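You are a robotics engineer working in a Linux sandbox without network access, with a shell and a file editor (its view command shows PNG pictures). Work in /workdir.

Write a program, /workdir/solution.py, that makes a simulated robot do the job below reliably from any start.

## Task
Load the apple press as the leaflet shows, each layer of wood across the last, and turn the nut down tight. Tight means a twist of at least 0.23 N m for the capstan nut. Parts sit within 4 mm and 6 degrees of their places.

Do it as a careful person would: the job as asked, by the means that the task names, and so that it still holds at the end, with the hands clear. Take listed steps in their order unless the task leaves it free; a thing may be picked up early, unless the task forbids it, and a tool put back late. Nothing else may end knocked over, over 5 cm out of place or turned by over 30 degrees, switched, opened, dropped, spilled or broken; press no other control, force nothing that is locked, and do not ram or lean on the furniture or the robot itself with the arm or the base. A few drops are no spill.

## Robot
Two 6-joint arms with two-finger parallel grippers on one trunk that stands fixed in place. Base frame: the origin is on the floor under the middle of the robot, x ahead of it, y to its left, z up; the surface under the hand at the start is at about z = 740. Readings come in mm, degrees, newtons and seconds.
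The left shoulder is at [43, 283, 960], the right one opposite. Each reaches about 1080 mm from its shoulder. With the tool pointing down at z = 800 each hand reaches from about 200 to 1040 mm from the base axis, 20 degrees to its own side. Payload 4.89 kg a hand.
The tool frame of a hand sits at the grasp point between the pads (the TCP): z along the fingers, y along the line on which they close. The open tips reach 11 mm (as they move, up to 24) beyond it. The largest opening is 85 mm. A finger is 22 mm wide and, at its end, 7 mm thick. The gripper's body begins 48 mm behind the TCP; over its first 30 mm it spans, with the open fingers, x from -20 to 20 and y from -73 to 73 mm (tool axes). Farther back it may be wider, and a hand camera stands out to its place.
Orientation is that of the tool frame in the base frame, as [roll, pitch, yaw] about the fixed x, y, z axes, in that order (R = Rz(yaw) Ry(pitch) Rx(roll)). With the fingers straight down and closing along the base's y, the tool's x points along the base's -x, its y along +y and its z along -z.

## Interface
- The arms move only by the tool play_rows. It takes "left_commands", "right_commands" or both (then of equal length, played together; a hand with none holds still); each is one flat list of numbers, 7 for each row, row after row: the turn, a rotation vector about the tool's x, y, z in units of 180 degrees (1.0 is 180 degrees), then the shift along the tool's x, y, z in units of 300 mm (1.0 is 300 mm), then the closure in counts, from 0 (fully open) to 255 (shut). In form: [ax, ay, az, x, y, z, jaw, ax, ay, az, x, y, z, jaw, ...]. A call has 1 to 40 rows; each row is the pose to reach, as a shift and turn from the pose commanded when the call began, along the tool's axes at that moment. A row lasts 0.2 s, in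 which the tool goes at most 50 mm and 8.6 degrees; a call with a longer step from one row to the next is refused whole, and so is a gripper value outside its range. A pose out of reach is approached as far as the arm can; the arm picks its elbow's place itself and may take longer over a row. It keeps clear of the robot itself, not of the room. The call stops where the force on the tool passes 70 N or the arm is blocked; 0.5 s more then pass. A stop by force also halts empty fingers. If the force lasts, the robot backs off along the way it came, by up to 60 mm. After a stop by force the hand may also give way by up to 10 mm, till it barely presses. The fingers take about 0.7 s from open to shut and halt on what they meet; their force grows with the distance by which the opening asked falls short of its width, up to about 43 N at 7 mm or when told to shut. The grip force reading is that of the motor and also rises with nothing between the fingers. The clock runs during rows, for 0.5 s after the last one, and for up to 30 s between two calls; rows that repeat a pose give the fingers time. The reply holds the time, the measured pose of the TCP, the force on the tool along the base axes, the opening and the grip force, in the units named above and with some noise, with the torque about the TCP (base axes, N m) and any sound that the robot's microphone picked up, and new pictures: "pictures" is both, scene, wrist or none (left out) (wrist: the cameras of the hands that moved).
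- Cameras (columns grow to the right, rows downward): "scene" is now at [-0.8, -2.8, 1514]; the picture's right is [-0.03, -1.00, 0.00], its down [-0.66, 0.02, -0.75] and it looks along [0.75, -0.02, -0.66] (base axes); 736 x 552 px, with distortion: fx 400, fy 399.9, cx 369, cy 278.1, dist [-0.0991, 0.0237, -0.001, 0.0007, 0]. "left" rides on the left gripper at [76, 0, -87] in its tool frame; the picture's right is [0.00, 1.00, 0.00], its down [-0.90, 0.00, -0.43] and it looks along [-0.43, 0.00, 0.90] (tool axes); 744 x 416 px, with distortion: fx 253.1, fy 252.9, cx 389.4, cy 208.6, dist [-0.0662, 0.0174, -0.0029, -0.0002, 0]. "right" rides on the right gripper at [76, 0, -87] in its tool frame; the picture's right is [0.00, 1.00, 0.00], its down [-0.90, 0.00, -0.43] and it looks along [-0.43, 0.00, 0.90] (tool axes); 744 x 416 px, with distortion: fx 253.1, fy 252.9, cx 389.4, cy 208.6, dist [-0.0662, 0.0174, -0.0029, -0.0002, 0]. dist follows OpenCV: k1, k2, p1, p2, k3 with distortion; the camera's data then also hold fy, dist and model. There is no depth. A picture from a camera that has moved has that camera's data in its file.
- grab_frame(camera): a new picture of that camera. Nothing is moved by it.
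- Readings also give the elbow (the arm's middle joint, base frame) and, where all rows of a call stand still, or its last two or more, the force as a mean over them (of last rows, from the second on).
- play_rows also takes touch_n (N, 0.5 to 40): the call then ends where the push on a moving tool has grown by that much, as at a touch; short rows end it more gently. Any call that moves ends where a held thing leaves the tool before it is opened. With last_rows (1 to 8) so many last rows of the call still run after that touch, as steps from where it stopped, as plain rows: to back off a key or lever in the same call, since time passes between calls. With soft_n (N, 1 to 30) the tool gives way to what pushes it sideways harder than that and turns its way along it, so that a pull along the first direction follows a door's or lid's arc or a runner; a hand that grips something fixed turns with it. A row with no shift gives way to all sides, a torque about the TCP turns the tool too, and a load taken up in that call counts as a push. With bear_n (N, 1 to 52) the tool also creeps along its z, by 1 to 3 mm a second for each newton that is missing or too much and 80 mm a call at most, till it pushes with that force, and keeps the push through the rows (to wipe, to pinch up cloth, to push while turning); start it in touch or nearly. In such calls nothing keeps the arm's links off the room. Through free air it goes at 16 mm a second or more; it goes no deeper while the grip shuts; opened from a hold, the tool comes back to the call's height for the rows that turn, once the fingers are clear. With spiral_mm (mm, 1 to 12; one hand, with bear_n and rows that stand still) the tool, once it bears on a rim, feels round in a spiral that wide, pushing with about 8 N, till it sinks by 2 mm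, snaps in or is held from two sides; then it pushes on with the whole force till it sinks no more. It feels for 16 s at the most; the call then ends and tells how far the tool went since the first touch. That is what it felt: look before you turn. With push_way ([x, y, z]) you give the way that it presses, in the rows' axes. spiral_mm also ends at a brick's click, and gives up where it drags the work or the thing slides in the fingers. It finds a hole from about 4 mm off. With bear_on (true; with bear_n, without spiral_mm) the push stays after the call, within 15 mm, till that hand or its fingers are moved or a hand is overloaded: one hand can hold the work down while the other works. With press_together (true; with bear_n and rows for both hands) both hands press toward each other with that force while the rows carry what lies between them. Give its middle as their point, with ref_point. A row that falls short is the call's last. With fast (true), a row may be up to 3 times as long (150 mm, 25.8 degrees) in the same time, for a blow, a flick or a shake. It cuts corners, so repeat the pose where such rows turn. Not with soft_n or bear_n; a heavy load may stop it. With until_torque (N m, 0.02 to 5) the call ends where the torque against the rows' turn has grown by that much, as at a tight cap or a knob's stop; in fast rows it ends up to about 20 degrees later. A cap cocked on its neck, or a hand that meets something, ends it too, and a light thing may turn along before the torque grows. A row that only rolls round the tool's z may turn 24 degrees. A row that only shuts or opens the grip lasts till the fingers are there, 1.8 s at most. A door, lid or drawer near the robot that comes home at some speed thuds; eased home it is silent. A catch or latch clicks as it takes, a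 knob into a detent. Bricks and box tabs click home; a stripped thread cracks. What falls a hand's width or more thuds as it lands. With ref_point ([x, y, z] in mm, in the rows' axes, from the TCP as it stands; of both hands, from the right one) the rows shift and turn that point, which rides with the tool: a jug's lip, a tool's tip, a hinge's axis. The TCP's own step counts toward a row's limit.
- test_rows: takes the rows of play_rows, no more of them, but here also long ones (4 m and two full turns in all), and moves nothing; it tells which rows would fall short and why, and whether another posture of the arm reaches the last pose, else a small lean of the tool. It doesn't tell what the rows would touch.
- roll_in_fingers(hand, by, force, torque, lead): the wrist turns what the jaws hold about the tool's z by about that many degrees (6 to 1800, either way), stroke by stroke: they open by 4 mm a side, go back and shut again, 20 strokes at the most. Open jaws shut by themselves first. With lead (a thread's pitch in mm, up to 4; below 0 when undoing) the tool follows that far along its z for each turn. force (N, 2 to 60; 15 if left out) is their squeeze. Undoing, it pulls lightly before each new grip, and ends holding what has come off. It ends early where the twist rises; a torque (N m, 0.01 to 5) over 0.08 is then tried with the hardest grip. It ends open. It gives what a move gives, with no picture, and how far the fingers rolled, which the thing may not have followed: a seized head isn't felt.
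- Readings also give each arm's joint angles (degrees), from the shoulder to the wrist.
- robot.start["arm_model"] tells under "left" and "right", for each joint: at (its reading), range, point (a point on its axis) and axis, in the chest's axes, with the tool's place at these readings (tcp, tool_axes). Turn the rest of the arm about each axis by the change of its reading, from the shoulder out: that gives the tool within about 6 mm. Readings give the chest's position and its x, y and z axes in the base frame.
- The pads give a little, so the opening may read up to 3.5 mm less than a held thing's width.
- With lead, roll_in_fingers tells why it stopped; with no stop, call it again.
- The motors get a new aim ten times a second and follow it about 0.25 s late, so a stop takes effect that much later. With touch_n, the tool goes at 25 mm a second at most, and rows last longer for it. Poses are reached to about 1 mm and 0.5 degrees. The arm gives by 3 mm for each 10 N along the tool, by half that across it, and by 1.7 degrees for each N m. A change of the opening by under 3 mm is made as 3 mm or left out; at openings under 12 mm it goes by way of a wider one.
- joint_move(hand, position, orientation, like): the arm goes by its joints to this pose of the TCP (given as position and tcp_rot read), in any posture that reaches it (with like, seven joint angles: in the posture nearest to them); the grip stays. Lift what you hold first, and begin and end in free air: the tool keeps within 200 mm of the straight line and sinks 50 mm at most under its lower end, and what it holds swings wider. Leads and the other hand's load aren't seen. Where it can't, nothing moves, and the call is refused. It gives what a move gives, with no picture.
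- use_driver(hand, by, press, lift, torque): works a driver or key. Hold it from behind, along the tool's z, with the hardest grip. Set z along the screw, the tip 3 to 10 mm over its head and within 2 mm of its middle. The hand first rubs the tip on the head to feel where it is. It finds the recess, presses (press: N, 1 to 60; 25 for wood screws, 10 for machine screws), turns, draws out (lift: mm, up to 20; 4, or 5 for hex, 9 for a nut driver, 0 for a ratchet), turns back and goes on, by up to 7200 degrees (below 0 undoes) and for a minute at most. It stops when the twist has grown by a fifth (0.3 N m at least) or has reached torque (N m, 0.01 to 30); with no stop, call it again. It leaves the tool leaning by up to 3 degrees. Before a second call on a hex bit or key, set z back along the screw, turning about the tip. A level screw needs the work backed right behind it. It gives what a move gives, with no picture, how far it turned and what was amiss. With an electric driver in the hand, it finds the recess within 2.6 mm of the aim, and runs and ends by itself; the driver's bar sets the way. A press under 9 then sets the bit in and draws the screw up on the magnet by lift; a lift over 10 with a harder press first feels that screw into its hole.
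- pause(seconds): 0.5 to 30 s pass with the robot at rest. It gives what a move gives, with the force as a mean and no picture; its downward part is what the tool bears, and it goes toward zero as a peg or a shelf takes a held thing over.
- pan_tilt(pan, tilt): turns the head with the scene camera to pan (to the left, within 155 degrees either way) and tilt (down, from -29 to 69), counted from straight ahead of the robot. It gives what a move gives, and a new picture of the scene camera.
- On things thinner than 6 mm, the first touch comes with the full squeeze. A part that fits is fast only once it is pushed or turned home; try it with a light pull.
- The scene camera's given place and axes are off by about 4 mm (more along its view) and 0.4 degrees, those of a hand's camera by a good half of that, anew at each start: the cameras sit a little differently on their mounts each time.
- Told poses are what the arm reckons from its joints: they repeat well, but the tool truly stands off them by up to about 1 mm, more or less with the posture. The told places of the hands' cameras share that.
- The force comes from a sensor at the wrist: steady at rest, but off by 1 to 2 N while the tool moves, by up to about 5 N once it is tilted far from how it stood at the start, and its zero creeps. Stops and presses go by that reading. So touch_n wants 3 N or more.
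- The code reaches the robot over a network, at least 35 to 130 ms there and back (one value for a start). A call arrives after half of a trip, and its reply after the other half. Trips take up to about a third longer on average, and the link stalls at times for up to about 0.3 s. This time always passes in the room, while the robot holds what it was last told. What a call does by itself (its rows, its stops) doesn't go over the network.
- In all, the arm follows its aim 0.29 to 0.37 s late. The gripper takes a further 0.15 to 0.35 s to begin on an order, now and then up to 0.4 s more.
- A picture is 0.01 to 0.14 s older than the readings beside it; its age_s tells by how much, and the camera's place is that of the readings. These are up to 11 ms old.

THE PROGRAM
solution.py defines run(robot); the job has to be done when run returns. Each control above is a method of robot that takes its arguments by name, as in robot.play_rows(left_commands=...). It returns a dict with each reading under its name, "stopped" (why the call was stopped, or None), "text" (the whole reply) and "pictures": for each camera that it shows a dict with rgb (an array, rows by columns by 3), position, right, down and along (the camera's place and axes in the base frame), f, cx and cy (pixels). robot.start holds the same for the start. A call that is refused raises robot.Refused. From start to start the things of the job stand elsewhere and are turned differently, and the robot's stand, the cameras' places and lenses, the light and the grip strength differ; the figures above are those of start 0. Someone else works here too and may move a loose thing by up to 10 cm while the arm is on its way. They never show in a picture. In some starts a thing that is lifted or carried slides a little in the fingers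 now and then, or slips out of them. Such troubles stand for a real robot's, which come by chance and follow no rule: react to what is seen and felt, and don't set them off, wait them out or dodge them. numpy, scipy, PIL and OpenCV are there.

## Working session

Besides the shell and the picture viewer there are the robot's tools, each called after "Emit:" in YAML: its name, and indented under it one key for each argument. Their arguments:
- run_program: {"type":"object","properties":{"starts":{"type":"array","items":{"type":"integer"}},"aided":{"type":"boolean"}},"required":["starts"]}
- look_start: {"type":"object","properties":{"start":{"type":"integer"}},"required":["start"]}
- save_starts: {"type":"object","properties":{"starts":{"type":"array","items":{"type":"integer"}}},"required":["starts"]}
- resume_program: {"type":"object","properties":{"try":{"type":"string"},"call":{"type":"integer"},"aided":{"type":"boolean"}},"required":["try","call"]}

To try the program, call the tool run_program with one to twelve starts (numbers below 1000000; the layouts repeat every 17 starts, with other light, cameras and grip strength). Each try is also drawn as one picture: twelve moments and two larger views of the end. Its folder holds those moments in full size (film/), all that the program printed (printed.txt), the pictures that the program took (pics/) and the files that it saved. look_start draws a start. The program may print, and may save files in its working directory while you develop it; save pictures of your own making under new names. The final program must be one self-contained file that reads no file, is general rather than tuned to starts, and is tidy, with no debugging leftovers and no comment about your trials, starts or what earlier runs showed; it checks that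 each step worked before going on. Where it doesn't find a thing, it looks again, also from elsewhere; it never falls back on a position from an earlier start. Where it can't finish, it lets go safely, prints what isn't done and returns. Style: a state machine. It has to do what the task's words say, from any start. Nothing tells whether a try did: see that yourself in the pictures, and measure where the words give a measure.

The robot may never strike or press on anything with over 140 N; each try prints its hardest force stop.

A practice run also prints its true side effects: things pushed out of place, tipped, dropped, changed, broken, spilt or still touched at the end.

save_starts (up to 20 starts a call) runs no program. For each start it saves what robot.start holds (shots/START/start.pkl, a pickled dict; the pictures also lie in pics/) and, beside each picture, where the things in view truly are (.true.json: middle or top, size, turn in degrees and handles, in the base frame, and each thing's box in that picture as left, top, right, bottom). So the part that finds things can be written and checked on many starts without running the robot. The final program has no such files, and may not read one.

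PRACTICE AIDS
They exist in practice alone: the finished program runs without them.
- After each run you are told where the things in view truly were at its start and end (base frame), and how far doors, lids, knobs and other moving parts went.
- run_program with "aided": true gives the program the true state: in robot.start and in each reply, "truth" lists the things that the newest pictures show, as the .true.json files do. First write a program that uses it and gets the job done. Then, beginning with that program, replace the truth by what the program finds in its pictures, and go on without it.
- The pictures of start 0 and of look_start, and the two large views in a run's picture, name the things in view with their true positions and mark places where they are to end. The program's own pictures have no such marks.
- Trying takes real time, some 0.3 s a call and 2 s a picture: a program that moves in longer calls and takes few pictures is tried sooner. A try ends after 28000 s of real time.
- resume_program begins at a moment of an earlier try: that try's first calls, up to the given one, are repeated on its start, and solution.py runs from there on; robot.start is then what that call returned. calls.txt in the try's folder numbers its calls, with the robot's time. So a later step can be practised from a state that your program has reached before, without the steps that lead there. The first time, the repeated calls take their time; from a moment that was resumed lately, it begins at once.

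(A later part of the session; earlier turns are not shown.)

```bash
cd /workdir && cat src/10_head.py src/30_vision.py
```

```text
"""Load the apple press as its leaflet shows and turn the capstan nut down tight.

The parts are found by matching their outlines in the cameras' pictures, grasps are chosen with a
model of the arms and the table, and a state machine carries out and checks one step at a time.
Units are mm, degrees and newtons; poses are 4 x 4 matrices in the base frame.
"""
import itertools
import math
from contextlib import suppress
from dataclasses import dataclass, field
from enum import Enum, auto
from functools import lru_cache, reduce

import cv2
import numpy as np
from scipy import fft, ndimage
from scipy.spatial.transform import Rotation


class Setback(Exception):
    """A step did not work; the job recovers from it if it can."""


# ---------------------------------------------------------------------------------------------
# Poses
# ---------------------------------------------------------------------------------------------

X, Y, Z = np.eye(3)
TABLE = 740.0


def shift(x=0.0, y=0.0, z=0.0):
    pose = np.eye(4)
    pose[:3, 3] = x, y, z
    return pose


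def turn(axis, degrees=1.0):
    pose = np.eye(4)
    pose[:3, :3] = cv2.Rodrigues(np.radians(degrees) * np.asarray(axis, float))[0]
    return pose


def inverse(pose):
    return np.linalg.inv(pose)


def carry(pose, points):
    """The points of a frame, seen from outside; pose may be a stack of poses."""
    return points @ np.swapaxes(pose[..., :3, :3], -1, -2) + pose[..., None, :3, 3]


def unit(vectors):
    return vectors / np.maximum(np.linalg.norm(vectors, axis=-1, keepdims=True), 1e-9)


def nudged(pose, step, pivot):
    """The pose shifted by step[:3] and turned by step[3:] about the pivot."""
    return shift(*(pivot + step[:3])) @ turn(step[3:]) @ shift(*-pivot) @ pose


def tipped(angle, y, z=0.0):
    """Tipped about a line along x."""
    return shift(0, y, z) @ turn(X, angle) @ shift(0, -y, -z)


def raised(pose, height):
    return shift(z=height) @ pose


def backed(tool, distance):
    return tool @ shift(z=-distance)


def turn_vector(pose):
    return Rotation.from_matrix(pose[:3, :3]).as_rotvec(degrees=True)


def yaw_of(pose):
    return math.degrees(math.atan2(pose[1, 0], pose[0, 0]))


def tilt_of(pose):
    return math.degrees(math.acos(np.clip(pose[2, 2], -1, 1)))


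def wrapped(degrees, period=360.0):
    return (degrees + period / 2) % period - period / 2


def apart(a, b):
    return float(np.linalg.norm(a[:3, 3] - b[:3, 3]))


DOWN = turn(Y, 180)
# ---------------------------------------------------------------------------------------------
# Pictures, and fitting a shape's outline to them
# ---------------------------------------------------------------------------------------------

RAY_STEPS = np.r_[0:20:2, 20:110:4, 110:260:7.0]
SAMPLES_PER_PIXEL = 2
EDGE_CONTRAST = 0.05
STRAY = 0.08
ABSENT = 0.33  # the match below which a thing is plainly not there

# Spreads: the likely error along and about three axes; the camera's also has the arm's offset.
CAMERA_ERROR = (1.7, 1.7, 3.2, 0.16, 0.16, 0.16, 1.4, 1.4, 1.2)
FIXED = (0.05, 0.05, 0.05, 0.02, 0.02, 0.02)
CLOSE = (1.5, 1.5, 1.0, 1.5, 1.5, 1.5)
SLIDING = (2, 2, 0.05, 0.02, 0.02, 0.02)
STANDING = (4, 4, 0.05, 0.05, 0.05, 1)
LEVEL = (2.5, 2.5, 0.3, 0.2, 0.2, 3)
LYING = (3, 3, 6, 7, 7, 4)
TUMBLED = (4, 4, 9, 14, 14, 5)


def sample(image, at, method=cv2.INTER_LINEAR):
    return cv2.remap(image, at.astype(np.float32), None, method, borderMode=cv2.BORDER_REPLICATE)


class View:
    """One picture with its camera, and the told pose and opening of the hand that carries it.

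    error is shared by all views of a camera: its shift and turn on the mount, and the arm's
    offset. drift is what the arm's posture adds to that offset in this view alone.
    """

    def __init__(self, picture, error, tool=None, width=0.0):
        self.error, self.tool, self.drift = error, tool, np.zeros(3)
        self.told = shift(*picture['position'])
        u, _, v = np.linalg.svd(np.array([picture['right'], picture['down'], picture['along']]).T)
        self.told[:3, :3] = u @ v
        self.focal = np.array([picture['f'], picture.get('fy', picture['f'])])
        self.centre = np.array([picture['cx'], picture['cy']]) - 0.5
        self.lens = picture.get('dist', [0] * 5)
        self.image = cv2.GaussianBlur(picture['rgb'][..., :3].astype(np.float32) + 25, (0, 0), 0.6)
        self.free = np.zeros(self.image.shape[:2], np.uint8)
        self.free[3:-3, 3:-3] = 1
        if tool is not None:
            self.mask_fingers(width)

    @property
    def pose(self):
        mount = shift(*self.error[:3]) @ turn(self.error[3:6])
        return shift(*self.error[6:] + self.drift) @ self.told @ mount

    def project(self, points):
        pose = self.pose
        x, y, depth = np.moveaxis((points - pose[:3, 3]) @ pose[:3, :3], -1, 0)
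        x, y = x / np.maximum(depth, 1e-3), y / np.maximum(depth, 1e-3)
        k1, k2, p1, p2, k3 = self.lens
        r2 = np.minimum(x * x + y * y, 5)
        gain = 1 + r2 * (k1 + r2 * (k2 + r2 * k3))
        bent = np.stack([x * gain + 2 * p1 * x * y + p2 * (r2 + 2 * x * x),
                         y * gain + 2 * p2 * x * y + p1 * (r2 + 2 * y * y)], -1)
        return np.clip(bent * self.focal + self.centre, -5000, 5000)

    def mask_fingers(self, width):
        hand, tool = np.zeros_like(self.free), shift(*self.error[6:]) @ self.tool
        for xs, outline in gripper_pieces(width)[:-3]:
            corners = carry(tool, np.array([(x, y, z) for x in xs for y, z in outline], float))
            cv2.fillConvexPoly(hand, cv2.convexHull(self.project(corners).astype(np.int32)), 1)
        self.free[cv2.dilate(hand, np.ones((9, 9), np.uint8)) > 0] = 0

    def shows(self, pixels):
        height, width = self.free.shape
        return self.free[np.clip(pixels[..., 1], 0, height - 1).astype(int),
                         np.clip(pixels[..., 0], 0, width - 1).astype(int)] > 0

    def edges_across(self, pixels, normals, reach):
        """The strength (0 to 1) of the edges that cross each normal, up to reach pixels away."""
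        count = reach * SAMPLES_PER_PIXEL + 2
        across = np.arange(-count, count + 1)[:, None] / SAMPLES_PER_PIXEL * normals[:, None]
        along = 1.5 * normals[:, None, ::-1] * (1, -1)
        a, b, c = (sample(self.image, pixels[:, None] + across + k * along, cv2.INTER_CUBIC)
                   for k in (-1, 0, 1))
        mean = (a + b + c) / 3
        rise, drift = (mean[:, 2:] - mean[:, :-2]) ** 2, ((c - a)[:, 1:-1] / 3) ** 2
        steep = rise.sum(-1)
        peak = (steep[:, 1:-1] >= steep[:, :-2]) & (steep[:, 1:-1] > steep[:, 2:])
        contrast = ((rise - 2 * drift) / mean[:, 1:-1] ** 2).sum(-1)
        slope = np.sqrt(np.maximum(contrast, 0))[:, 1:-1] * peak
        return slope ** 2 / (slope ** 2 + EDGE_CONTRAST * slope + EDGE_CONTRAST ** 2 / 4)


def outline(thing, eye, others=()):
    """The points and tangents of the thing's edges that nothing hides from the eye."""
    edges = thing.shape.edges
    points, tangents = carry(thing.pose, edges[:, :3]), edges[:, 3:6] @ thing.pose[:3, :3].T
    points = points + edges[:, 6:] * unit(np.cross(tangents, eye - points))
    rays = points[:, None] + unit(eye - points)[:, None] * RAY_STEPS[:, None]
    seen = thing.distance(rays[:, RAY_STEPS < 2 * thing.shape.radius]).min(1) > -0.2
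    seen[seen] = clearance(rays[seen][:, 3:], others, 0).min(1, initial=0) > -1
    return points[seen], tangents[seen]


class Trace:
    """A thing's outline laid over one view, with the picture's edges on either side of it."""

    def __init__(self, thing, view, others, reach):
        points, tangents = outline(thing, view.pose[:3, 3], others)
        pixels = view.project(points)
        along = view.project(points + tangents) - pixels
        scale = view.focal[0] / np.linalg.norm(points - view.pose[:3, 3], axis=1)
        keep = view.shows(pixels) | (thing.shape is PADS)
        keep &= np.linalg.norm(along, axis=1) > 0.3 * scale
        self.points, self.pixels = points[keep], pixels[keep]
        self.normals = unit(along[keep])[:, ::-1] * (1, -1)
        self.view, self.reach = view, reach

    def slopes(self, pivot, axes=np.eye(3)):
        """How far each sample moves across its edge for each mm and degree of motion."""
        pull = np.stack([((self.view.project(self.points + axis) - self.pixels) * self.normals)
                         .sum(1) for axis in np.eye(3)], 1)
        return np.hstack([pull @ axes, np.radians(np.cross(self.points - pivot, pull)) @ axes])

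    def edges(self):
        return self.view.edges_across(self.pixels, self.normals, self.reach)


def offsets_of(edges):
    return (np.arange(edges.shape[1]) - edges.shape[1] // 2) / SAMPLES_PER_PIXEL


def support(edges, moves, blur):
    """How well each sample lies on an edge after each of the moves (samples by moves)."""
    size = math.ceil(2.5 * blur * SAMPLES_PER_PIXEL)
    padded = np.pad(edges, ((0, 0), (size + 1, size + 1)))
    bell = np.exp(-0.5 * (np.arange(-size, size + 1) / SAMPLES_PER_PIXEL / blur) ** 2)
    table = reduce(np.maximum, (gain * np.roll(padded, k - size, 1) for k, gain in enumerate(bell)))
    index = np.rint(moves * SAMPLES_PER_PIXEL).astype(int) + table.shape[1] // 2
    return np.take_along_axis(table, np.clip(index, 0, table.shape[1] - 1), 1)


def settle(edges, slopes, step, prior, spread, blurs):
    """Refine a step so that the samples fall on the nearest strong edges, near the prior."""
    offsets = offsets_of(edges)
    stiffness = np.diag(4 / np.asarray(spread, float) ** 2)
    for blur in blurs:
        pull = edges ** 2 * np.exp(-0.5 * ((offsets - (slopes @ step)[:, None]) / blur) ** 2)
        pull /= (pull.sum(1, keepdims=True) + STRAY) * blur ** 2
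        normal = slopes.T @ (slopes * pull.sum(1, keepdims=True)) + stiffness
        step = np.linalg.solve(normal, slopes.T @ (pull @ offsets) + stiffness @ prior)
    return step


def best_step(edges, slopes, prior, spread, tries):
    """The step that lays the samples best on the edges, and the share that it lays on them."""
    reach = offsets_of(edges)[-1]
    starts = [np.zeros(len(spread))]
    if reach > 5:
        random, some = np.random.default_rng(0), slice(None, None, 1 + len(edges) // 400)
        steps = random.normal(size=(tries, len(spread))) * spread
        steps *= random.uniform(0.2, 1.2, (tries, 1))
        scores = support(edges[some], slopes[some] @ steps.T, max(1.5, reach / 8)).mean(0)
        starts += list(steps[np.argsort(-scores)[:6]])
    blurs = np.geomspace(max(1.5, reach / 6), 0.8, 8)
    steps = np.array([settle(edges, slopes, start, prior, spread, blurs) for start in starts])
    scores = support(edges, slopes @ steps.T, 1.0).mean(0)
    best = np.argmax(scores - 0.003 * (((steps - prior) / spread) ** 2).sum(1))
    return steps[best], float(scores[best])


def traces_of(thing, views, others, reach):
    others = [other for other in others if other is not thing and other.shape is not CLOTH]
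    traces = (Trace(thing, view, others, reach) for view in views)
    return [trace for trace in traces if len(trace.points) >= 8]


def fit(thing, views, others, spread, frame=None, tries=800):
    """The thing at the pose near its own that fits the views best.

    spread gives the likely error along and about the axes of the frame, or else of the thing.
    """
    spread, total = np.asarray(spread, float), np.zeros(6)
    axes = (thing.pose if frame is None else frame)[:3, :3]
    pivot = thing.middle if frame is None else frame[:3, 3]
    others = [other for other in others if other is not thing]
    pixel = min((np.linalg.norm(view.pose[:3, 3] - thing.middle) / view.focal[0] for view in views),
                default=1.0)
    levers = np.cross(axes.T[:, None], thing.points - pivot) * (1, 1, 0.5)
    doubt = max(spread[:3] * (1, 1, 0.5)) + max(np.radians(spread[3:]) * abs(levers).max((1, 2)))
    for reach in (int(np.clip(2 * doubt / pixel, 5, 36)), 5, 4):
        traces = traces_of(thing, views, others, reach)
        if not traces:
            return Thing(thing.shape, thing.pose)
        step, match = best_step(np.vstack([trace.edges() for trace in traces]),
                                np.vstack([trace.slopes(pivot, axes) for trace in traces]),
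                                -total, spread, tries)
        pose = nudged(thing.pose, np.r_[axes @ step[:3], axes @ step[3:]], pivot)
        thing = Thing(thing.shape, pose, match, views)
        total, pivot = total + step, pivot + axes @ step[:3]
    return thing


def calibrate(error, views, pan, spread):
    """Correct a hand camera's error by its own pads, and so that all its views agree on the pan."""
    spread, total = np.r_[CAMERA_ERROR, spread], np.r_[error, np.zeros(6)]
    for reach, count in ((14, 0), (7, 8), (5, 8), (4, 8)):
        pads = [Trace(Thing(PADS, shift(*error[6:]) @ view.tool), view, (), reach)
                for view in views[:5]]
        traces, slopes = pads + traces_of(pan, best_views(pan, views, count), (), reach), []
        for trace in traces:
            eye, moves = trace.view.pose, trace.slopes(pan.middle) * (trace not in pads)
            slopes.append(np.c_[-trace.slopes(eye[:3, 3], eye[:3, :3]), -moves[:, :3], moves])
        step, _ = best_step(np.vstack([trace.edges() for trace in traces]), np.vstack(slopes),
                            -total, spread, 4000)
        total += step
        error += step[:9]
        pan.pose = nudged(pan.pose, step[9:], pan.middle)


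def best_views(thing, views, count):
    """The views that show the thing largest and most completely."""
    points = carry(thing.pose, thing.shape.edges[::5, :3])

    def worth(view):
        sight = view.pose[:3, 3] - thing.middle
        shown = view.shows(view.project(points)).mean()
        return shown ** 2 * view.focal[0] * sight[2] / (sight @ sight)
    return [view for view in sorted(views, key=worth, reverse=True)[:count] if worth(view) > 0.02]
```

```bash
cd /workdir && cat src/20_shapes.py; cat dev/rv.py; cat w/t24*
```

```text
# ---------------------------------------------------------------------------------------------
# Shapes: a signed distance and a list of edge samples (point, tangent, rounding), about the
# middle of the underside
# ---------------------------------------------------------------------------------------------

def span(value, low, high):
    return np.maximum(low - value, value - high)


def within(*gaps):
    """Signed distance to the solid in which all the gaps are negative."""
    outside = np.sqrt(sum(np.maximum(gap, 0) ** 2 for gap in gaps))
    return outside + np.minimum(reduce(np.maximum, gaps), 0)


def union(*distances):
    return reduce(np.minimum, distances)


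def samples(points, tangents, rounding):
    """Edge samples. A rounded edge shows as an outline on either side of its middle line."""
    rows = np.hstack([points, np.broadcast_to(tangents, points.shape)])
    sides = (rounding, -rounding) if rounding else (0,)
    return np.vstack([np.c_[rows, np.full(len(rows), side)] for side in sides])


def line(start, end, rounding=0.0, gap=4.0):
    start, way = np.array(start, float), np.subtract(end, start)
    count = max(1, round(np.linalg.norm(way) / gap))
    return samples(start + np.outer((np.arange(count) + 0.5) / count, way), unit(way), rounding)


def arc(radius, z, rounding=0.0, gap=4.0, sweep=360.0):
    count = round(math.radians(sweep) * (radius + rounding) / gap)
    angle = np.radians(sweep) * (np.arange(count) + 0.5) / count
    cos, sin = np.cos(angle), np.sin(angle)
    points = np.c_[radius * cos, radius * sin, np.full(count, z)]
    return samples(points, np.c_[-sin, cos, 0 * cos], rounding)


def box(xs, ys, zs, gap=4.0):
    corners = list(itertools.product(xs, ys, zs))
    return np.vstack([line(a, b, gap=gap) for a, b in itertools.combinations(corners, 2)
                      if np.count_nonzero(np.subtract(a, b)) == 1])


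def moved(edges, pose):
    return np.c_[carry(pose, edges[:, :3]), edges[:, 3:6] @ pose[:3, :3].T, edges[:, 6]]


def around(edges, count):
    """Copies of the edges, spread evenly round the z axis."""
    return np.vstack([moved(edges, turn(Z, 360 * k / count)) for k in range(count)])


@dataclass(eq=False)
class Shape:
    """period: the turn after which it looks the same (0 if round). levels: the heights of its
    clearest edges. least: the match from which it counts as found. rests: the poses in which it
    can lie, the upright one first."""
    name: str
    solid: object
    edges: np.ndarray
    period: float
    height: float
    levels: tuple = ()
    least: float = 0.45
    rests: tuple = (shift(),)

    def __post_init__(self):
        points, tangents, rounding = np.hsplit(self.edges, [3, 6])
        sideways = unit(np.cross(tangents, Z + X / 100))
        ways = sideways, np.cross(tangents, sideways)
        self.points = np.unique(np.vstack([points + rounding * way for way in ways]), axis=0)
        self.middle = np.array([0, points[:, 1].mean(), self.height / 2])
        self.radius = np.linalg.norm(self.points - self.middle, axis=1).max()

    def distance(self, points):
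        x, y, z = np.moveaxis(points, -1, 0)
        return self.solid(x, y, z, np.sqrt(x * x + y * y))


PAN = Shape(
    'pan',
    lambda x, y, z, r: union(within(r - 107, span(z, 32, 40)),
                             within(span(r, 105.5, 111.7), span(z, 34, 57.5)),
                             within(r - 14, span(z, 40, 54)),
                             within(r - 5.5, span(z, 40, 198)) - 2),
    np.vstack([arc(105.5, 57.5, gap=7), arc(111.7, 57.5, gap=7), arc(102, 40, gap=7), arc(20, 40),
               line((0, 0, 58), (0, 0, 196), 7.5), arc(5.5, 200, gap=2)]),
    period=0, height=200, levels=(57,), least=0.35)

SPOUT = Shape(
    'spout',
    lambda x, y, z, r: within(span(x, 108, 130), abs(y) - 4, span(z, 34, 42)),
    np.vstack([line((111, 0, 43), (121, 0, 41), 6.2, gap=2),
               line((121, 0, 41), (131, 0, 32), 6.2, gap=2), line((134, -5, 37), (134, 5, 37))]),
    period=360, height=50)

BAG = Shape(
    'bag',
    lambda x, y, z, r: within(span(r, 29, 55.5), span(z, 8, 25)) - 8,
    np.vstack([arc(55.5, 25, 8), arc(55.5, 8, 8), arc(29, 25, 8, gap=5), arc(29, 8, 8, gap=5),
               arc(25.5, 33), around(line((26, 0, 33), (55, 0, 33), gap=3), 6)]),
    period=60, height=33, levels=(27,))

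CAGE = Shape(
    'cage',
    lambda x, y, z, r: within(span(r, 67.5, 75.5), span(z, 0, 85)),
    np.vstack([around(box((67.5, 75.5), (-8.3, 8.3), (0, 85), gap=16), 22)]
              + [arc(77, z, gap=12) for z in (10, 25, 60, 75)]),
    period=360 / 22, height=85, levels=(85,))

BOARD = Shape(
    'half-moon board',
    lambda x, y, z, r: union(within(span(r, 10, 63), -y, span(z, 0, 10)),
                             within(abs(x) - 45, span(y, 24, 40), span(z, 0, 26))),
    np.vstack([box((-45, 45), (24, 40), (10, 26))]
              + [arc(r, z, sweep=180) for r in (10, 63) for z in (0, 10)]
              + [around(line((10, 0, z), (63, 0, z)), 2) for z in (0, 10)]),
    period=360, height=26, levels=(16,), least=0.48,
    rests=(shift(), *(tipped(angle, 24) @ shift(z=26) @ turn(Y, 180) for angle in (0, 32.5))))

BLOCK = Shape(
    'block',
    lambda x, y, z, r: within(abs(x) - 49.8, abs(y) - 10.8, span(z, 0.2, 21.8)),
    box((-49.8, 49.8), (-10.8, 10.8), (0.2, 21.8)),
    period=180, height=22, levels=(22,), least=0.54)

BEAM = Shape(
    'beam',
    lambda x, y, z, r: within(abs(x) - 51.85, abs(y) - 16.85, span(z, 0.15, 19.85), 9 - r),
    np.vstack([box((-51.85, 51.85), (-16.85, 16.85), (0.15, 19.85))]
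              + [arc(9, z, gap=2) for z in (0.15, 19.85)]),
    period=180, height=20, levels=(20,), least=0.56,
    rests=(shift(), shift(0, 10, 17) @ turn(X, 90)))

WASHER = Shape(
    'washer',
    lambda x, y, z, r: within(span(r, 9, 20.65), span(z, 0, 7)),
    np.vstack([arc(r, z, gap=2.5) for r in (9, 20.65) for z in (0, 7)]),
    period=0, height=7, levels=(7,), least=0.55)

NUT = Shape(
    'nut',
    lambda x, y, z, r: union(within(span(r, 8.2, 15.8), span(z, 1.2, 28.8)),
                             within(span(abs(x), 12, 40), np.hypot(y, z - 20.2) - 5.3),
                             within(span(abs(x), 38.4, 42.2), np.hypot(y, z - 20.2) - 4) - 3.6),
    np.vstack([arc(r, z, gap=3) for r, z in ((9.6, 0), (15.8, 1.2), (15.8, 28.8), (8.2, 30))]
              + [line((0, 0, 1.2), (0, 0, 28.8), 15.8, gap=3)]
              + [around(moved(edges, shift(z=20.2) @ turn(Y, 90)), 2) for edges in (
                  line((0, 0, 16), (0, 0, 33), 5.3, gap=2.5), arc(4, 38.4, 3.6, gap=3),
                  line((0, 0, 38.4), (0, 0, 42.2), 7.6, gap=1.5), arc(4, 42.2, 3.6, gap=3))]),
    period=180, height=30, levels=(22,), least=0.52,
    rests=(shift(), shift(0, 15, 15.8) @ turn(X, 90), shift(z=30) @ turn(Y, 180)))

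SLATE = Shape(
    'slate',
    lambda x, y, z, r: within(abs(x) - 140, abs(y) - 145, span(z, 0, 10)),
    box((-140, 140), (-145, 145), (0, 10), gap=10),
    period=180, height=10, levels=(5,))

RAILS = Shape(
    'rails',
    lambda x, y, z, r: within(abs(x) - 30, span(abs(y), 9, 17), span(z, 0, 8)),
    around(box((-30, 30), (9, 17), (0, 8)), 2),
    period=180, height=8)

LEAFLET = Shape(
    'leaflet',
    lambda x, y, z, r: within(abs(y) - 210, -z, (x - 94) * 0.876 + z * 0.483,
                              (-x - 97) * 0.986 + z * 0.167),
    np.vstack([line((x, -210, z), (x, 210, z), gap=10) for x, z in ((94, 0), (-52, 265), (-97, 0))]
              + [line((94, y, 0), (-52, y, 265), gap=10) for y in (-210, 210)]),
    period=360, height=265, levels=(0, 265))

CLOTH = Shape(
    'cloth',
    lambda x, y, z, r: within(0.87 * (r - 105) + 0.5 * z, span(z, 0, 108)),
    arc(105, 0, gap=20),
    period=0, height=108)

# The pads of the open hand as its own camera sees them, in the tool frame.
PADS = Shape(
    'pads',
    lambda x, y, z, r: np.ones_like(x),
    np.vstack([line(*np.multiply(ends, (1, side, 1)), gap=1.5) for side in (1, -1) for ends in (
        [(11, 44.1, -25), (11, 44.1, 7)], [(11, 49.25, -25), (11, 49.25, 7)],
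        [(-10.5, 42.5, -22), (-10.5, 42.5, 7)], [(-8, 42.5, 10.2), (7, 42.5, 10.2)],
        [(11, 44.5, 7.15), (11, 48.5, 7.15)], [(11, 44.5, -26.8), (11, 48.5, -26.8)])]),
    period=360, height=0)


@dataclass(eq=False)
class Thing:
    """A shape at a pose. match is the share of its outline that the views bore out."""
    shape: Shape
    pose: np.ndarray
    match: float = 0.0
    views: list = field(default_factory=list)

    @property
    def middle(self):
        return carry(self.pose, self.shape.middle[None])[0]

    @property
    def points(self):
        return carry(self.pose, self.shape.points)

    @property
    def toppled(self):
        """The number of the rest that it is nearest to; 0 if it is upright."""
        return int(np.argmax([self.pose[2, :3] @ rest[2, :3] for rest in self.shape.rests]))

    @property
    def merit(self):
        """The match, less a margin for an overturned board: an upright one has its outline too."""
        return self.match - 0.1 * (self.shape is BOARD and self.toppled > 0)

    def distance(self, points):
        return self.shape.distance((points - self.pose[:3, 3]) @ self.pose[:3, :3])


def clearance(points, things, limit):
    """Each point's distance from the nearest of the things, counted up to the limit."""
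    gaps = np.full(points.shape[:-1], float(limit))
    for thing in things:
        near = ((points - thing.middle) ** 2).sum(-1) < (thing.shape.radius + limit) ** 2
        if near.any():
            gaps[near] = np.minimum(gaps[near], thing.distance(points[near]))
    return gaps


def fingertip(width):
    """How far the fingertips reach beyond the TCP at this opening."""
    return math.sqrt(57.5 ** 2 - (width / 2 - 5.7) ** 2) - 33.0


def gripper_pieces(width):
    """The hand as convex pieces in the tool frame: (x range, outline in y and z), both sides."""
    pad, tip = width / 2, fingertip(width)
    finger = [
        ((-11, 11), [(pad, tip), (pad + 7, tip), (pad + 12.5, tip - 6), (pad + 12.5, tip - 38),
                     (pad, tip - 38)]),
        ((-13.5, 13.5), [(pad + 8, tip - 30), (pad + 30, tip - 42), (pad + 32, tip - 52),
                         (pad, tip - 52), (pad, tip - 38)]),
        ((-19.5, 19.5), [(pad + 2, tip - 46), (pad + 13, tip - 46), (19, -88), (7, -84)]),
        ((-11, 11), [(pad + 18, tip - 46), (pad + 32, tip - 48), (64 + pad / 4, -73), (38, -100),
                     (25, -95)])]
    mirrored = [(xs, [(-y, z) for y, z in outline]) for xs, outline in finger]
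    body = [((-20, 20), [(-13, -53), (13, -53), (26, -64), (26, -72), (-26, -72), (-26, -64)]),
            ((-24, 24), [(-38, -72), (38, -72), (38, -100), (-38, -100)]),
            ((-38, 38), [(-38, -90), (38, -90), (38, -190), (-38, -190)]),
            ((-55, -30), [(-20, -80), (20, -80), (20, -116), (-20, -116)]),
            ((38, 98), [(-22, -74), (22, -74), (22, -112), (-22, -112)])]
    return finger + mirrored + body
"""views saved by the tracer"""
import sys,re; sys.path.insert(0,'/workdir/dev')
from snap import *
_M={}
def log(run): return open(f'/workdir/runs/{run}/log.txt').read().split('\n')
def mounts(run):
    if run not in _M:
        m=eval([l for l in log(run) if 'mounts' in l][0].split('mounts')[1]); _M[run]={'left':np.array(m[0]),'right':np.array(m[1]),'scene':np.zeros(9)}
    return _M[run]
def calls(run,lo=0,hi=9999): return [c for c in sorted(int(f[-8:-4]) for f in glob.glob(f'/workdir/runs/{run}/view_*.pkl')) if lo<=c<=hi]
def rview(run,call):
    d=pickle.load(open(f'/workdir/runs/{run}/view_{call:04d}.pkl','rb')); d['rgb']=cv2.imdecode(np.frombuffer(d['jpg'],np.uint8),1)[...,::-1].copy()
    E=mounts(run)[d['camera']]; v=View(d,E)
    if d['camera']!='scene': v=View(d,E,v.told@inverse(CAM),d['width'])
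    v.rgb,v.truth,v.name,v.call=d['rgb'],d['truth'],d['camera'],call; return v
def had(run,call):
    """the scene as last listed up to that call (tilts left out)"""
    n=0; cur=[]; last=[]
    for l in log(run):
        m=re.match(r'\s+#(\d+)',l)
        if m: n=int(m.group(1))
        if n>call: break
        if 'mounts' in l: last=[]
        m=re.match(r'   have (.*) m([\d.]+) (\[.*?\]) yaw ([-\d.]+) tilt ([\d.]+)',l)
        if m: last.append(Thing(SHAPES[m.group(1)],shift(*eval(m.group(3)))@turn(Z,float(m.group(4))),float(m.group(2))))
    return last
def crop(v,p,r=70,size=300):
    c=v.project(np.array([p],float))[0]; k=int(r*v.focal[0]/np.linalg.norm(v.pose[:3,3]-p))
    im=cv2.getRectSubPix(np.ascontiguousarray(v.rgb[...,::-1]),(2*k,2*k),tuple(map(float,c))); im=cv2.resize(im,(size,size),interpolation=cv2.INTER_CUBIC)[::-1,::-1].copy()
    cv2.putText(im,str(v.call),(3,14),0,0.5,(0,255,255)); return im
import sys; sys.path.insert(0,'/workdir/dev')
from rv import *
run='023_start45'
vs=[rview(run,c) for c in calls(run,143,185)]
p=np.array([682,422,753.])
ims=[]
th=Thing(BOARD,shift(*p)@shift(z=-13))
for v in best_views(th,[v for v in vs if v.name!='scene'],8): ims.append(crop(v,p,110,330))
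print([t for t in vs[-1].truth if 'half' in t['name']])
while len(ims)<8: ims.append(ims[0]*0)
cv2.imwrite('w/a.png',np.vstack([np.hstack(ims[:4]),np.hstack(ims[4:])]))
```

```bash
cd /workdir && cat src/50_arm.py src/60_plan.py
```

```text
# ---------------------------------------------------------------------------------------------
# The arms
# ---------------------------------------------------------------------------------------------

OPEN = 85.3
UPPER_ARM, FOREARM, WRIST_SIDE, WRIST_LINK, HAND_LENGTH = 425.0, 392.0, 134.1, 100.0, 242.0
LINK_RADIUS = 55.0
FULL_STRETCH = 811.0
FULL_ROLL = 170.0
TOUCH = 5.0


@lru_cache(None)
def hand_points(width):
    """Points all over the hand's surface, in the tool frame."""
    points = []
    for (left, right), corners in gripper_pieces(width):
        gap = 4 if max(z for _, z in corners) > 0 else 9
        for a, b in zip(corners, corners[1:] + corners[:1]):
            rim = np.linspace(a, b, math.ceil(math.dist(a, b) / gap), endpoint=False)
            for x in np.linspace(left, right, math.ceil((right - left) / gap) + 1):
                points.append(np.c_[np.full(len(rim), x), rim])
    return np.vstack(points)


def glide(start, goal, step, swing=8.0, axis=Z, long_way=False):
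    """Poses along the straight line to the goal, turning about the axis as far as they can."""
    *vector, scalar = Rotation.from_matrix((goal @ inverse(start))[:3, :3]).as_quat()
    spin = wrapped(2 * math.degrees(math.atan2(axis @ vector, scalar)))
    rest = turn_vector(turn(axis, -spin) @ goal @ inverse(start))
    if long_way:
        spin -= math.copysign(360, spin)
    count = math.ceil(max(apart(start, goal) / step, (abs(spin) + np.linalg.norm(rest)) / swing, 1))
    poses = []
    for share in np.arange(1, count + 1) / count:
        pose = turn(axis, share * spin) @ turn(rest, share) @ start
        pose[:3, 3] = start[:3, 3] + share * (goal[:3, 3] - start[:3, 3])
        poses.append(pose)
    return poses


class Arm:
    def __init__(self, robot, side):
        self.robot, self.side = robot, side
        self.sign = 1 if side == 'left' else -1
        shoulder = robot.start['arm_model'][side]['point'][0]
        self.base = np.add(robot.start['chest position'], shoulder)
        self.home = shift(400, self.sign * 560, TABLE + 410) @ DOWN
        self.error = np.zeros(9)
        self.read(robot.start)
        self.opening, self.idle_torque = self.width, 0.0

    @property
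    def pose(self):
        return shift(*self.error[6:]) @ self.told

    def read(self, reply):
        side = self.side
        self.told = shift(*reply[f'{side}_position'])
        self.told[:3, :3] = Rotation.from_euler('xyz', reply[f'{side}_tcp_rot'], True).as_matrix()
        self.width = reply[f'{side}_grip_width']
        self.force = np.array(reply.get(f'{side}_mean force', reply[f'{side}_wrist_force']))
        self.torque = np.array(reply[f'{side}_torque'])

    def torque_about(self, point):
        """The torque on the tool about the upright axis through the point."""
        return self.torque[2] + np.cross((self.pose[:3, 3] - point) / 1000, self.force)[2]

    def posture(self, poses):
        """For each tool pose: the arm's stretch, the wrist's roll, points along the links."""
        fingers = poses[..., :3, 2]
        wrist = poses[..., :3, 3] - HAND_LENGTH * fingers
        x, y, _ = np.moveaxis(wrist - self.base, -1, 0)
        aside = np.arcsin(np.minimum(WRIST_SIDE / np.hypot(x, y), 1))
        heading = np.arctan2(y, x) + self.sign * aside
        ahead = np.stack([np.cos(heading), np.sin(heading), 0 * heading], -1)
        sideways = np.cross(Z, ahead)
        link = unit(np.cross(fingers, sideways))
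        inner = wrist - WRIST_LINK * link
        joint = inner + self.sign * WRIST_SIDE * sideways
        out, up = ((joint - self.base) * ahead).sum(-1), joint[..., 2] - self.base[2]
        stretch = np.hypot(out, up)
        bend = (UPPER_ARM ** 2 + stretch ** 2 - FOREARM ** 2) / (2 * UPPER_ARM * stretch)
        rise = (np.arctan2(up, out) + np.arccos(np.clip(bend, -1, 1)))[..., None]
        elbow = self.base + UPPER_ARM * (np.cos(rise) * ahead + np.sin(rise) * Z)
        roll = np.degrees(np.arctan2((link * poses[..., :3, 1]).sum(-1),
                                     -(link * poses[..., :3, 0]).sum(-1)))
        chain = [elbow, joint, inner, wrist, wrist + 80 * fingers]
        links = [a + share * (b - a) for a, b in zip(chain, chain[1:]) for share in (0.4, 0.7, 1)]
        return stretch, roll, np.stack(links, -2)

    def strain(self, poses, leeway=0.0):
        """How awkward each pose is for the arm; infinite where it is out of reach."""
        stretch, roll, _ = self.posture(poses)
        across = -self.sign * poses[..., 1, 3]
        cost = (np.maximum(stretch - 740, 0) / 35) ** 2 + (np.maximum(abs(roll) - 120, 0) / 35) ** 2
        possible = np.maximum(span(stretch, 250, FULL_STRETCH), abs(roll) - FULL_ROLL) < leeway
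        possible &= across < 330 + 10 * leeway
        return np.where(possible, cost + np.maximum(across, 0) / 100, np.inf)

    def homeward(self, pose):
        """The level direction from the pose to the shoulder."""
        return unit((self.base - pose[:3, 3]) * (1, 1, 0))

    def can_follow(self, poses):
        poses = np.array(poses)
        unbroken = abs(np.diff(self.posture(poses)[1])).max(initial=0) < 90
        return unbroken and np.isfinite(self.strain(poses, leeway=4)).all()

    def play(self, poses, **options):
        """Play the poses as rows. True if a touch or a torque that was asked for ended them."""
        closure = 255 * (1 - min(self.opening, OPEN) / OPEN)
        poses = list(poses)
        while poses:
            origin, rows = inverse(self.pose), []
            while poses and len(rows) < 40:
                local = origin @ poses[0]
                if rows and np.linalg.norm(turn_vector(local)) > 160:
                    break
                rows.append([*turn_vector(local) / 180, *local[:3, 3] / 300, closure])
                goal = poses.pop(0)
            try:
                reply = self.robot.play_rows(**{f'{self.side}_commands': np.ravel(rows).tolist()},
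                                             pictures='none', **options)
            except self.robot.Refused as refusal:
                raise Setback(f'the {self.side} arm refused a move: {refusal}') from refusal
            self.read(reply)
            stopped = reply['stopped']
            if stopped and options and 'asked' in stopped:
                return True
            if stopped or apart(self.pose, goal) > 12:
                raise Setback(stopped or f'the {self.side} arm fell short')
        return False

    def move(self, goal, step=20.0):
        self.play(glide(self.pose, goal, step) + [goal])

    def feel(self, goal, step=5.0, touch=TOUCH):
        """Move slowly toward the goal. True if something was touched on the way."""
        return self.play(glide(self.pose, goal, step, swing=3), touch_n=touch)

    def grip(self, opening):
        self.opening = opening
        self.play([self.pose] * 3)

    def look(self):
        reply = self.robot.grab_frame(camera=self.side)
        return View(reply['pictures'][self.side], self.error, self.told, self.width)
# ---------------------------------------------------------------------------------------------
# Planning: grips, routes and places to look from
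# ---------------------------------------------------------------------------------------------

STANDOFF = 85.0
WITHDRAW = 32.0
PUSH_RUN_UP, PUSH_HOVER = 8.0, 45.0
PUSH_GIVE = 2.4  # by how much fingers and bag give way before the bag moves
OVER_PARTS = TABLE + 125
OVER_SPINDLE = TABLE + PAN.height


@dataclass(eq=False)
class Grip:
    """The tool's pose in a part's frame, the part's width there, and the opening to come with.

    askew: how far the pads stand off the part's faces. release: the pose, seen from its place,
    in which the part is let go.
    """
    pose: np.ndarray
    width: float
    opening: float
    cost: float
    askew: float
    release: np.ndarray


def pinches(frame, width, cost, leans=(0,), gaps=(16, 8), rolls=(0, -8, 8, -15, 15),
            release=shift()):
    """Grips with the fingertips no lower than the frame's origin, closing along its y."""
    for lean, gap, roll, flip in itertools.product(leans, gaps, rolls, (0, 180)):
        lift = np.dot((11, width / 4), np.sin(np.radians(np.abs((lean, roll)))))
        tips = frame @ shift(z=lift) @ turn(Y, lean) @ turn(X, roll) @ turn(Z, flip)
        extra = (lean / 20) ** 2 + 2 * (gap < gaps[0]) + 1.2 * abs(roll)
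        yield Grip(backed(tips @ DOWN, fingertip(width)), width, width + gap, cost + extra,
                   abs(roll), release)


def board_rightings(toppled, leans):
    """An overturned board is taken across and left aslant, and from there by its raised rim."""
    flat, aslant = BOARD.rests[1:]
    for x in (-16, 16):
        if toppled == 1:
            yield pinches(inverse(flat) @ shift(x, 31, 17), 62, 0, leans, (18, 10), (0,),
                          tipped(25, 24) @ flat)
        else:
            yield pinches(inverse(aslant) @ shift(x, 18, 2), 57, 25, (0,), (18, 10), (0,), aslant)
    if toppled == 2:
        yield pinches(shift(0, 46, 5) @ turn(X, -90), 10, 0, leans, release=tipped(45, 0))


@lru_cache(None)
def grips_for(shape, toppled=0):
    """A bag is let go tipped, so that the finger in its hole keeps off the spindle. A toppled part
    is let go tipped so far that it falls upright, or else into a rest from which it can be."""
    leans = (0, -12, 12, -22, 22, -32, 32)
    spun = [turn(Z, spin) for spin in range(0, 360, 15)]
    ground = inverse(shape.rests[toppled])
    kinds = {
        BOARD: board_rightings(toppled, leans),
        BEAM: (pinches(ground @ shift(x, 0, 21), 20, (x / 15) ** 2, leans, release=tipped(45, -17))
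               for x in range(-30, 31, 10)),
        NUT: [pinches(ground @ shift(z=19), 30, 0, leans[:5],
                      release=tipped(35, -15) if toppled == 1 else tipped(30, -15) @ NUT.rests[1])]
    } if toppled else {
        BAG: (pinches(spin @ shift(0, 41, 14) @ turn(X, -18), 48, 0, gaps=(12,), rolls=(0,),
                      release=spin @ shift(0, 2.5, 1.5) @ tipped(-11, 55.5, 8) @ inverse(spin))
              for spin in spun),
        CAGE: (pinches(turn(Z, slat * CAGE.period) @ shift(72, 0, 69) @ turn(Z, 90), 11, 0,
                       gaps=(17,), rolls=(0, -8, 8)) for slat in range(22)),
        BOARD: (pinches(shift(x, 32, 12), 16, (x / 25) ** 2, leans) for x in range(-30, 31, 6)),
        BLOCK: (pinches(shift(x, 0, z), 22, (x / 25) ** 2 + z / 5, leans)
                for x in range(-36, 37, 9) for z in (4, 9)),
        BEAM: (pinches(shift(x, 0, z), 34, (x / 15) ** 2 + z / 5, leans)
               for x in range(-30, 31, 10) for z in (3.5, 8)),
        WASHER: (pinches(spin @ shift(-lean / 3, 0, 2.5), 42, abs(lean) / 5, (lean,), (14, 7), (0,))
                 for spin in spun[:12] for lean in (0, -7, 7, -13, 13)),
        NUT: (pinches(turn(Z, spin) @ shift(z=5), 31, (spin / 20) ** 2, leans[:5], rolls=(0, -8, 8))
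              for spin in (0, -14, 14, -28, 28))}
    return [grip for kind in kinds[shape] for grip in kind]


def lookalikes(shape, pose):
    """The poses in which a part would count as lying at this one."""
    period = 20 if shape in (WASHER, NUT) else shape.period
    return [pose @ turn(Z, k * period) for k in range(round(360 / period))]


def gaps_along(arm, poses, points, things):
    """How near the tool's points and the arm's links come to the table and to each thing."""
    poses = np.array(poses)
    points, links = carry(poses, points), arm.posture(poses)[2]
    gaps = [min(points[..., 2].min(), links[..., 2].min() - LINK_RADIUS) - TABLE]
    for thing in things:
        gap = min(clearance(points, [thing], 30).min(),
                  clearance(links, [thing], 30 + LINK_RADIUS).min() - LINK_RADIUS)
        gaps.append(max(gap, 2) if thing.shape is CLOTH else gap - 3 * (thing.shape is LEAFLET))
    return np.array(gaps)


def crowding(arm, poses, width, things):
    """The cost of taking the hand through these poses; infinite if it would touch something."""
    gaps = gaps_along(arm, poses, hand_points(round(width)), things)
    return np.inf if gaps.min() < 0.3 else np.maximum(10 / (gaps + 0.5) - 0.5, 0).sum()


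def picking_cost(arm, thing, grip, things):
    tool = thing.pose @ grip.pose
    way_in = [backed(tool, distance) for distance in (0, 12, 30, 55)]
    way_out = [raised(tool, height) for height in (0, 20, 50)]
    return (crowding(arm, way_in, grip.opening, things)
            + crowding(arm, way_out, grip.width, [other for other in things if other is not thing]))


def placing_cost(arm, tool, width, things):
    way = [raised(tool, height) for height in (0, 12, 25, 40, 60, 85)]
    way += [raised(backed(tool, WITHDRAW), height) for height in (0, 30, 60)]
    return crowding(arm, way + [backed(tool, WITHDRAW / 2)], width + 5, things)


@dataclass(eq=False)
class Transfer:
    """Which arm takes which thing by which grip, and where the thing is set down."""
    arm: Arm
    thing: Thing
    grip: Grip
    target: np.ndarray
    cost: float = 0.0


def plan_transfer(arms, thing, targets, clear_height, things, shunned):
    """The cheapest way to bring the thing to one of the targets, coming down from clear_height."""
    if not targets:
        return None
    grips = grips_for(thing.shape, thing.toppled)
    picks = thing.pose @ np.array([grip.pose for grip in grips])
    places = np.array(targets)[:, None] @ np.array([grip.release @ grip.pose for grip in grips])
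    hovers = raised(places, clear_height - targets[0][2, 3])
    grip_costs = np.array([grip.cost + 4 * shunned.count(grip) for grip in grips])
    costs = np.array([grip_costs + arm.strain(picks) + 0.15 * arm.strain(raised(picks, 50))
                      + 0.15 * arm.strain(backed(picks, 45))
                      + 0.3 * arm.strain(places) + arm.strain(hovers) for arm in arms])
    others = [other for other in things if other is not thing]
    pick = lru_cache(None)(lambda a, g: picking_cost(arms[a], thing, grips[g], things))
    best, tried = None, 0
    for flat in np.argsort(costs, axis=None):
        a, t, g = np.unravel_index(flat, costs.shape)
        limit = best.cost if best else np.inf
        if costs[a, t, g] >= limit or tried + pick.cache_info().currsize > (300 if best else 2500):
            break
        cost = costs[a, t, g] + pick(a, g)
        if cost < limit:
            tried += 1
            cost += placing_cost(arms[a], places[t, g], grips[g].width, others)
        if cost < limit:
            best = Transfer(arms[a], thing, grips[g], targets[t] @ grips[g].release, cost)
    return best


def resting_places(shape, things):
    """Poses on free patches of the slates, those that both arms reach most easily first."""
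    others = [thing for thing in things if thing.shape is not SLATE]
    inset = np.linspace(-1, 1, 7) * (135 - shape.radius)
    spots = [slate.pose @ shift(x, y, SLATE.height) for slate in things if slate.shape is SLATE
             for x in inset for y in inset]
    free = [spot for spot in spots
            if clearance(raised(spot, 8)[None, :3, 3], others, 200)[0] > shape.radius + 20]
    free.sort(key=lambda spot: spot[0, 3] + abs(spot[1, 3]))
    yaws = (60, 90, 120) if shape is BOARD else range(0, 360, 30)  # a board's rim faces the robot
    return [shift(*spot[:3, 3]) @ turn(Z, yaw) @ shift(*-shape.middle[:2])
            for spot in free[::4][:4] for yaw in yaws]


@dataclass(eq=False)
class Push:
    """A level stroke of the shut fingers against a thing."""
    thing: Thing
    start: np.ndarray
    end: np.ndarray
    cost: float
    arm: Arm = None


def centring_pushes(bag, centre):
    """Pushes that bring a bag to the centre, or as near to it as their direction allows."""
    offset = (bag.middle - centre) * (1, 1, 0)
    heading = math.degrees(math.atan2(offset[1], offset[0]))
    for lean, slant, spin, z in itertools.product((18, 8, 0, -8, -16), (0, -25, 25),
                                                  range(0, 360, 45), (13, 21)):
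        fingers = shift(76, 0, z) @ turn(X, slant) @ turn(Y, lean) @ turn(Z, spin) @ DOWN
        near = backed(fingers, fingertip(0))
        touching = shift(-BAG.distance(carry(near, hand_points(0))).min() - PUSH_GIVE) @ near
        cost = (z - lean + abs(slant) / 2) / 4 + (spin % 180 != 90)
        for skew in (0, -20, 20, -40, 40, -60, 60):
            side = shift(*bag.pose[:3, 3]) @ turn(Z, heading + skew)
            along, aside, _ = offset @ side[:3, :3]
            yield Push(bag, side @ shift(PUSH_RUN_UP) @ touching, side @ shift(-along) @ touching,
                       cost + 4 * abs(aside))


def freeing_pushes(thing, things):
    """Pushes that bring a hemmed-in part out into the open."""
    others = [other for other in things if other is not thing]
    tall = [other for other in others if other.shape is not SLATE]
    low, high = thing.points[:, 2].min(), thing.points[:, 2].max()
    at_pan_height = thing.points * (1, 1, 0) + (TABLE + 36) * Z  # keeps it from going under the pan
    points = np.vstack([thing.points, at_pan_height])
    at_first = min(clearance(points, others, 0).min(), 0)
    for heading, distance in itertools.product(range(0, 360, 20), (35, 65)):
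        frame = shift(*thing.middle[:2]) @ turn(Z, heading)
        way = points + np.linspace(0, distance, 7)[1:, None, None] * frame[:3, 0]
        if clearance(way, others, 0).min() < at_first - 3 or way[..., 0].min() < AREA[0][0] + 70:
            continue
        local = carry(inverse(frame), points)
        rear = local[abs(local[:, 1]) < 14, 0].min()
        cost = 40 - clearance(way[-1], tall, 40).min() + distance / 20
        for z, (yaw, back) in itertools.product({low + 4, max(low + 4, high - 10)},
                                                ((0, 15), (0, 21), (90, 12))):
            for grip in pinches(frame @ shift(rear - back, 0, z) @ turn(Z, yaw), 0, cost,
                                (0, -15, 15, -30, 30), gaps=(0,), rolls=(0,)):
                end = shift(*(distance + PUSH_RUN_UP) * frame[:3, 0]) @ grip.pose
                yield Push(thing, grip.pose, end, grip.cost)


def plan_push(arms, pushes, things):
    """The cheapest of the pushes for which there is room, or None."""
    pushes, best = list(pushes), None
    if not pushes:
        return None
    starts, ends = np.array([(push.start, push.end) for push in pushes]).swapaxes(0, 1)
    costs = np.array([arm.strain(starts) + arm.strain(raised(starts, PUSH_HOVER)) + arm.strain(ends)
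                      + apart(arm.pose, starts[0]) / 200 + [push.cost for push in pushes]
                      for arm in arms])
    for flat in np.argsort(costs, axis=None):
        a, k = np.unravel_index(flat, costs.shape)
        push, limit = pushes[k], best.cost if best else np.inf
        if costs[a, k] >= limit:
            break
        way_in = [raised(push.start, height) for height in (0, 20, PUSH_HOVER)]
        cost = costs[a, k] + crowding(arms[a], way_in, 0, things)
        if cost < limit:
            cost += crowding(arms[a], glide(push.start, push.end, 20), 0,
                             [other for other in things if other is not push.thing])
        if cost < limit and plan_route(arms[a], way_in[-1], things):
            best = Push(push.thing, push.start, push.end, cost, arms[a])
    return best


def plan_stroke(arms, nut, things, wanted):
    """The arm, grip and angle with which the nut can be turned farthest clockwise in one go."""
    grips = [grip for grip in grips_for(NUT) if not grip.askew]
    angles = np.arange(-5, wanted + 10, 5)
    tools = (nut.pose @ np.array([turn(Z, -angle) for angle in angles]))[None] \
        @ np.array([grip.pose for grip in grips])[:, None]
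    options = []
    for arm in arms:
        strains, rolls = arm.strain(tools), arm.posture(tools)[1]
        fine = np.isfinite(strains) & (abs(np.diff(rolls, prepend=rolls[:, :1])) < 90)
        fine &= np.isfinite(arm.strain(backed(tools, WITHDRAW)))
        for grip, count, strain in zip(grips, np.cumprod(fine, 1).sum(1), strains[:, 1]):
            if count > 6:
                cost = 25 * grip.cost + 2 * strain + apart(arm.pose, nut.pose) / 5
                options.append((cost - angles[count - 2], arm, grip, angles[count - 2]))
    for _, arm, grip, angle in sorted(options, key=lambda option: option[0]):
        if picking_cost(arm, nut, grip, things) < 20:
            return arm, grip, angle
    raise Setback('the nut cannot be reached')


def plan_route(arm, goal, things, load=None):
    """Poses that lead the hand and its load (in the tool frame) round everything, or None."""
    widths = [arm.width] if load else [arm.width, arm.opening]
    points = np.vstack([hand_points(round(width))[::3] for width in widths]
                       + ([load.points[::2]] if load else []))
    ends = [arm.pose, goal]
    at_ends = np.minimum(*(gaps_along(arm, [end], points, things) for end in ends))
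    lowest = [carry(end, points)[:, 2].min() for end in ends]
    floor = OVER_PARTS if apart(*ends) > 120 else min(lowest)
    ways = itertools.product((0, 60, 130, 200), (0, 50, 110, 170), (0, 30), (0, 40))
    for inward, extra, about_tool, long_way in sorted(ways, key=sum):
        corners = [shift(*inward * arm.homeward(end)) @ raised(end, max(floor + extra - low, 0))
                   for end, low in zip(ends, lowest)]
        legs = [(arm.pose, corners[0], False), (*corners, long_way), (corners[1], goal, False)]
        axis = goal[:3, 2] if about_tool else Z
        poses = [pose for a, b, far_round in legs if far_round or not np.allclose(a, b)
                 for pose in glide(a, b, 30 if load else 45, 8, axis, far_round) + [b]] or [goal]
        if arm.can_follow(poses) and all(gaps_along(arm, poses, points, things)
                                         >= np.minimum(at_ends - 3, 22)):
            return poses
    return None


def plan_lookout(arms, point, distance, things, earlier=()):
    """An arm and a pose from which its camera sees the point, unlike the earlier views."""
    aim = shift(*-np.array([76 - 0.33 * distance, 0, -87 + 0.94 * distance]))
    poses = np.array([shift(*point) @ turn(Z, yaw) @ turn(Y, lean) @ turn(X, roll) @ DOWN @ aim
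                      for yaw in range(0, 360, 20) for lean in (0, -12, 12, -24, 24)
                      for roll in (0, -15, 15)])
    eyes = carry(poses, np.array([[76.0, 0, -87]]))[:, 0]
    sights = unit(eyes - point)
    common = 6 * (1 + poses[:, 2, 2]) + 8 * (1 - sights[:, 2])
    for view in earlier:
        common += 6 * np.exp(20 * (sights @ unit(view.pose[:3, 3] - point) - 1))
    costs = np.array([common + arm.strain(poses)
                      + np.linalg.norm(poses[:, :3, 3] - arm.pose[:3, 3], axis=1) / 400
                      + abs(arm.posture(poses)[1] - arm.posture(arm.pose)[1]) / 200
                      for arm in arms])
    for flat in np.argsort(costs, axis=None)[:np.isfinite(costs).sum()]:
        a, k = np.unravel_index(flat, costs.shape)
        if gaps_along(arms[a], [poses[k]], hand_points(round(OPEN)), things).min() > 20:
            return arms[a], poses[k]
    raise Setback('no place to look from')
```

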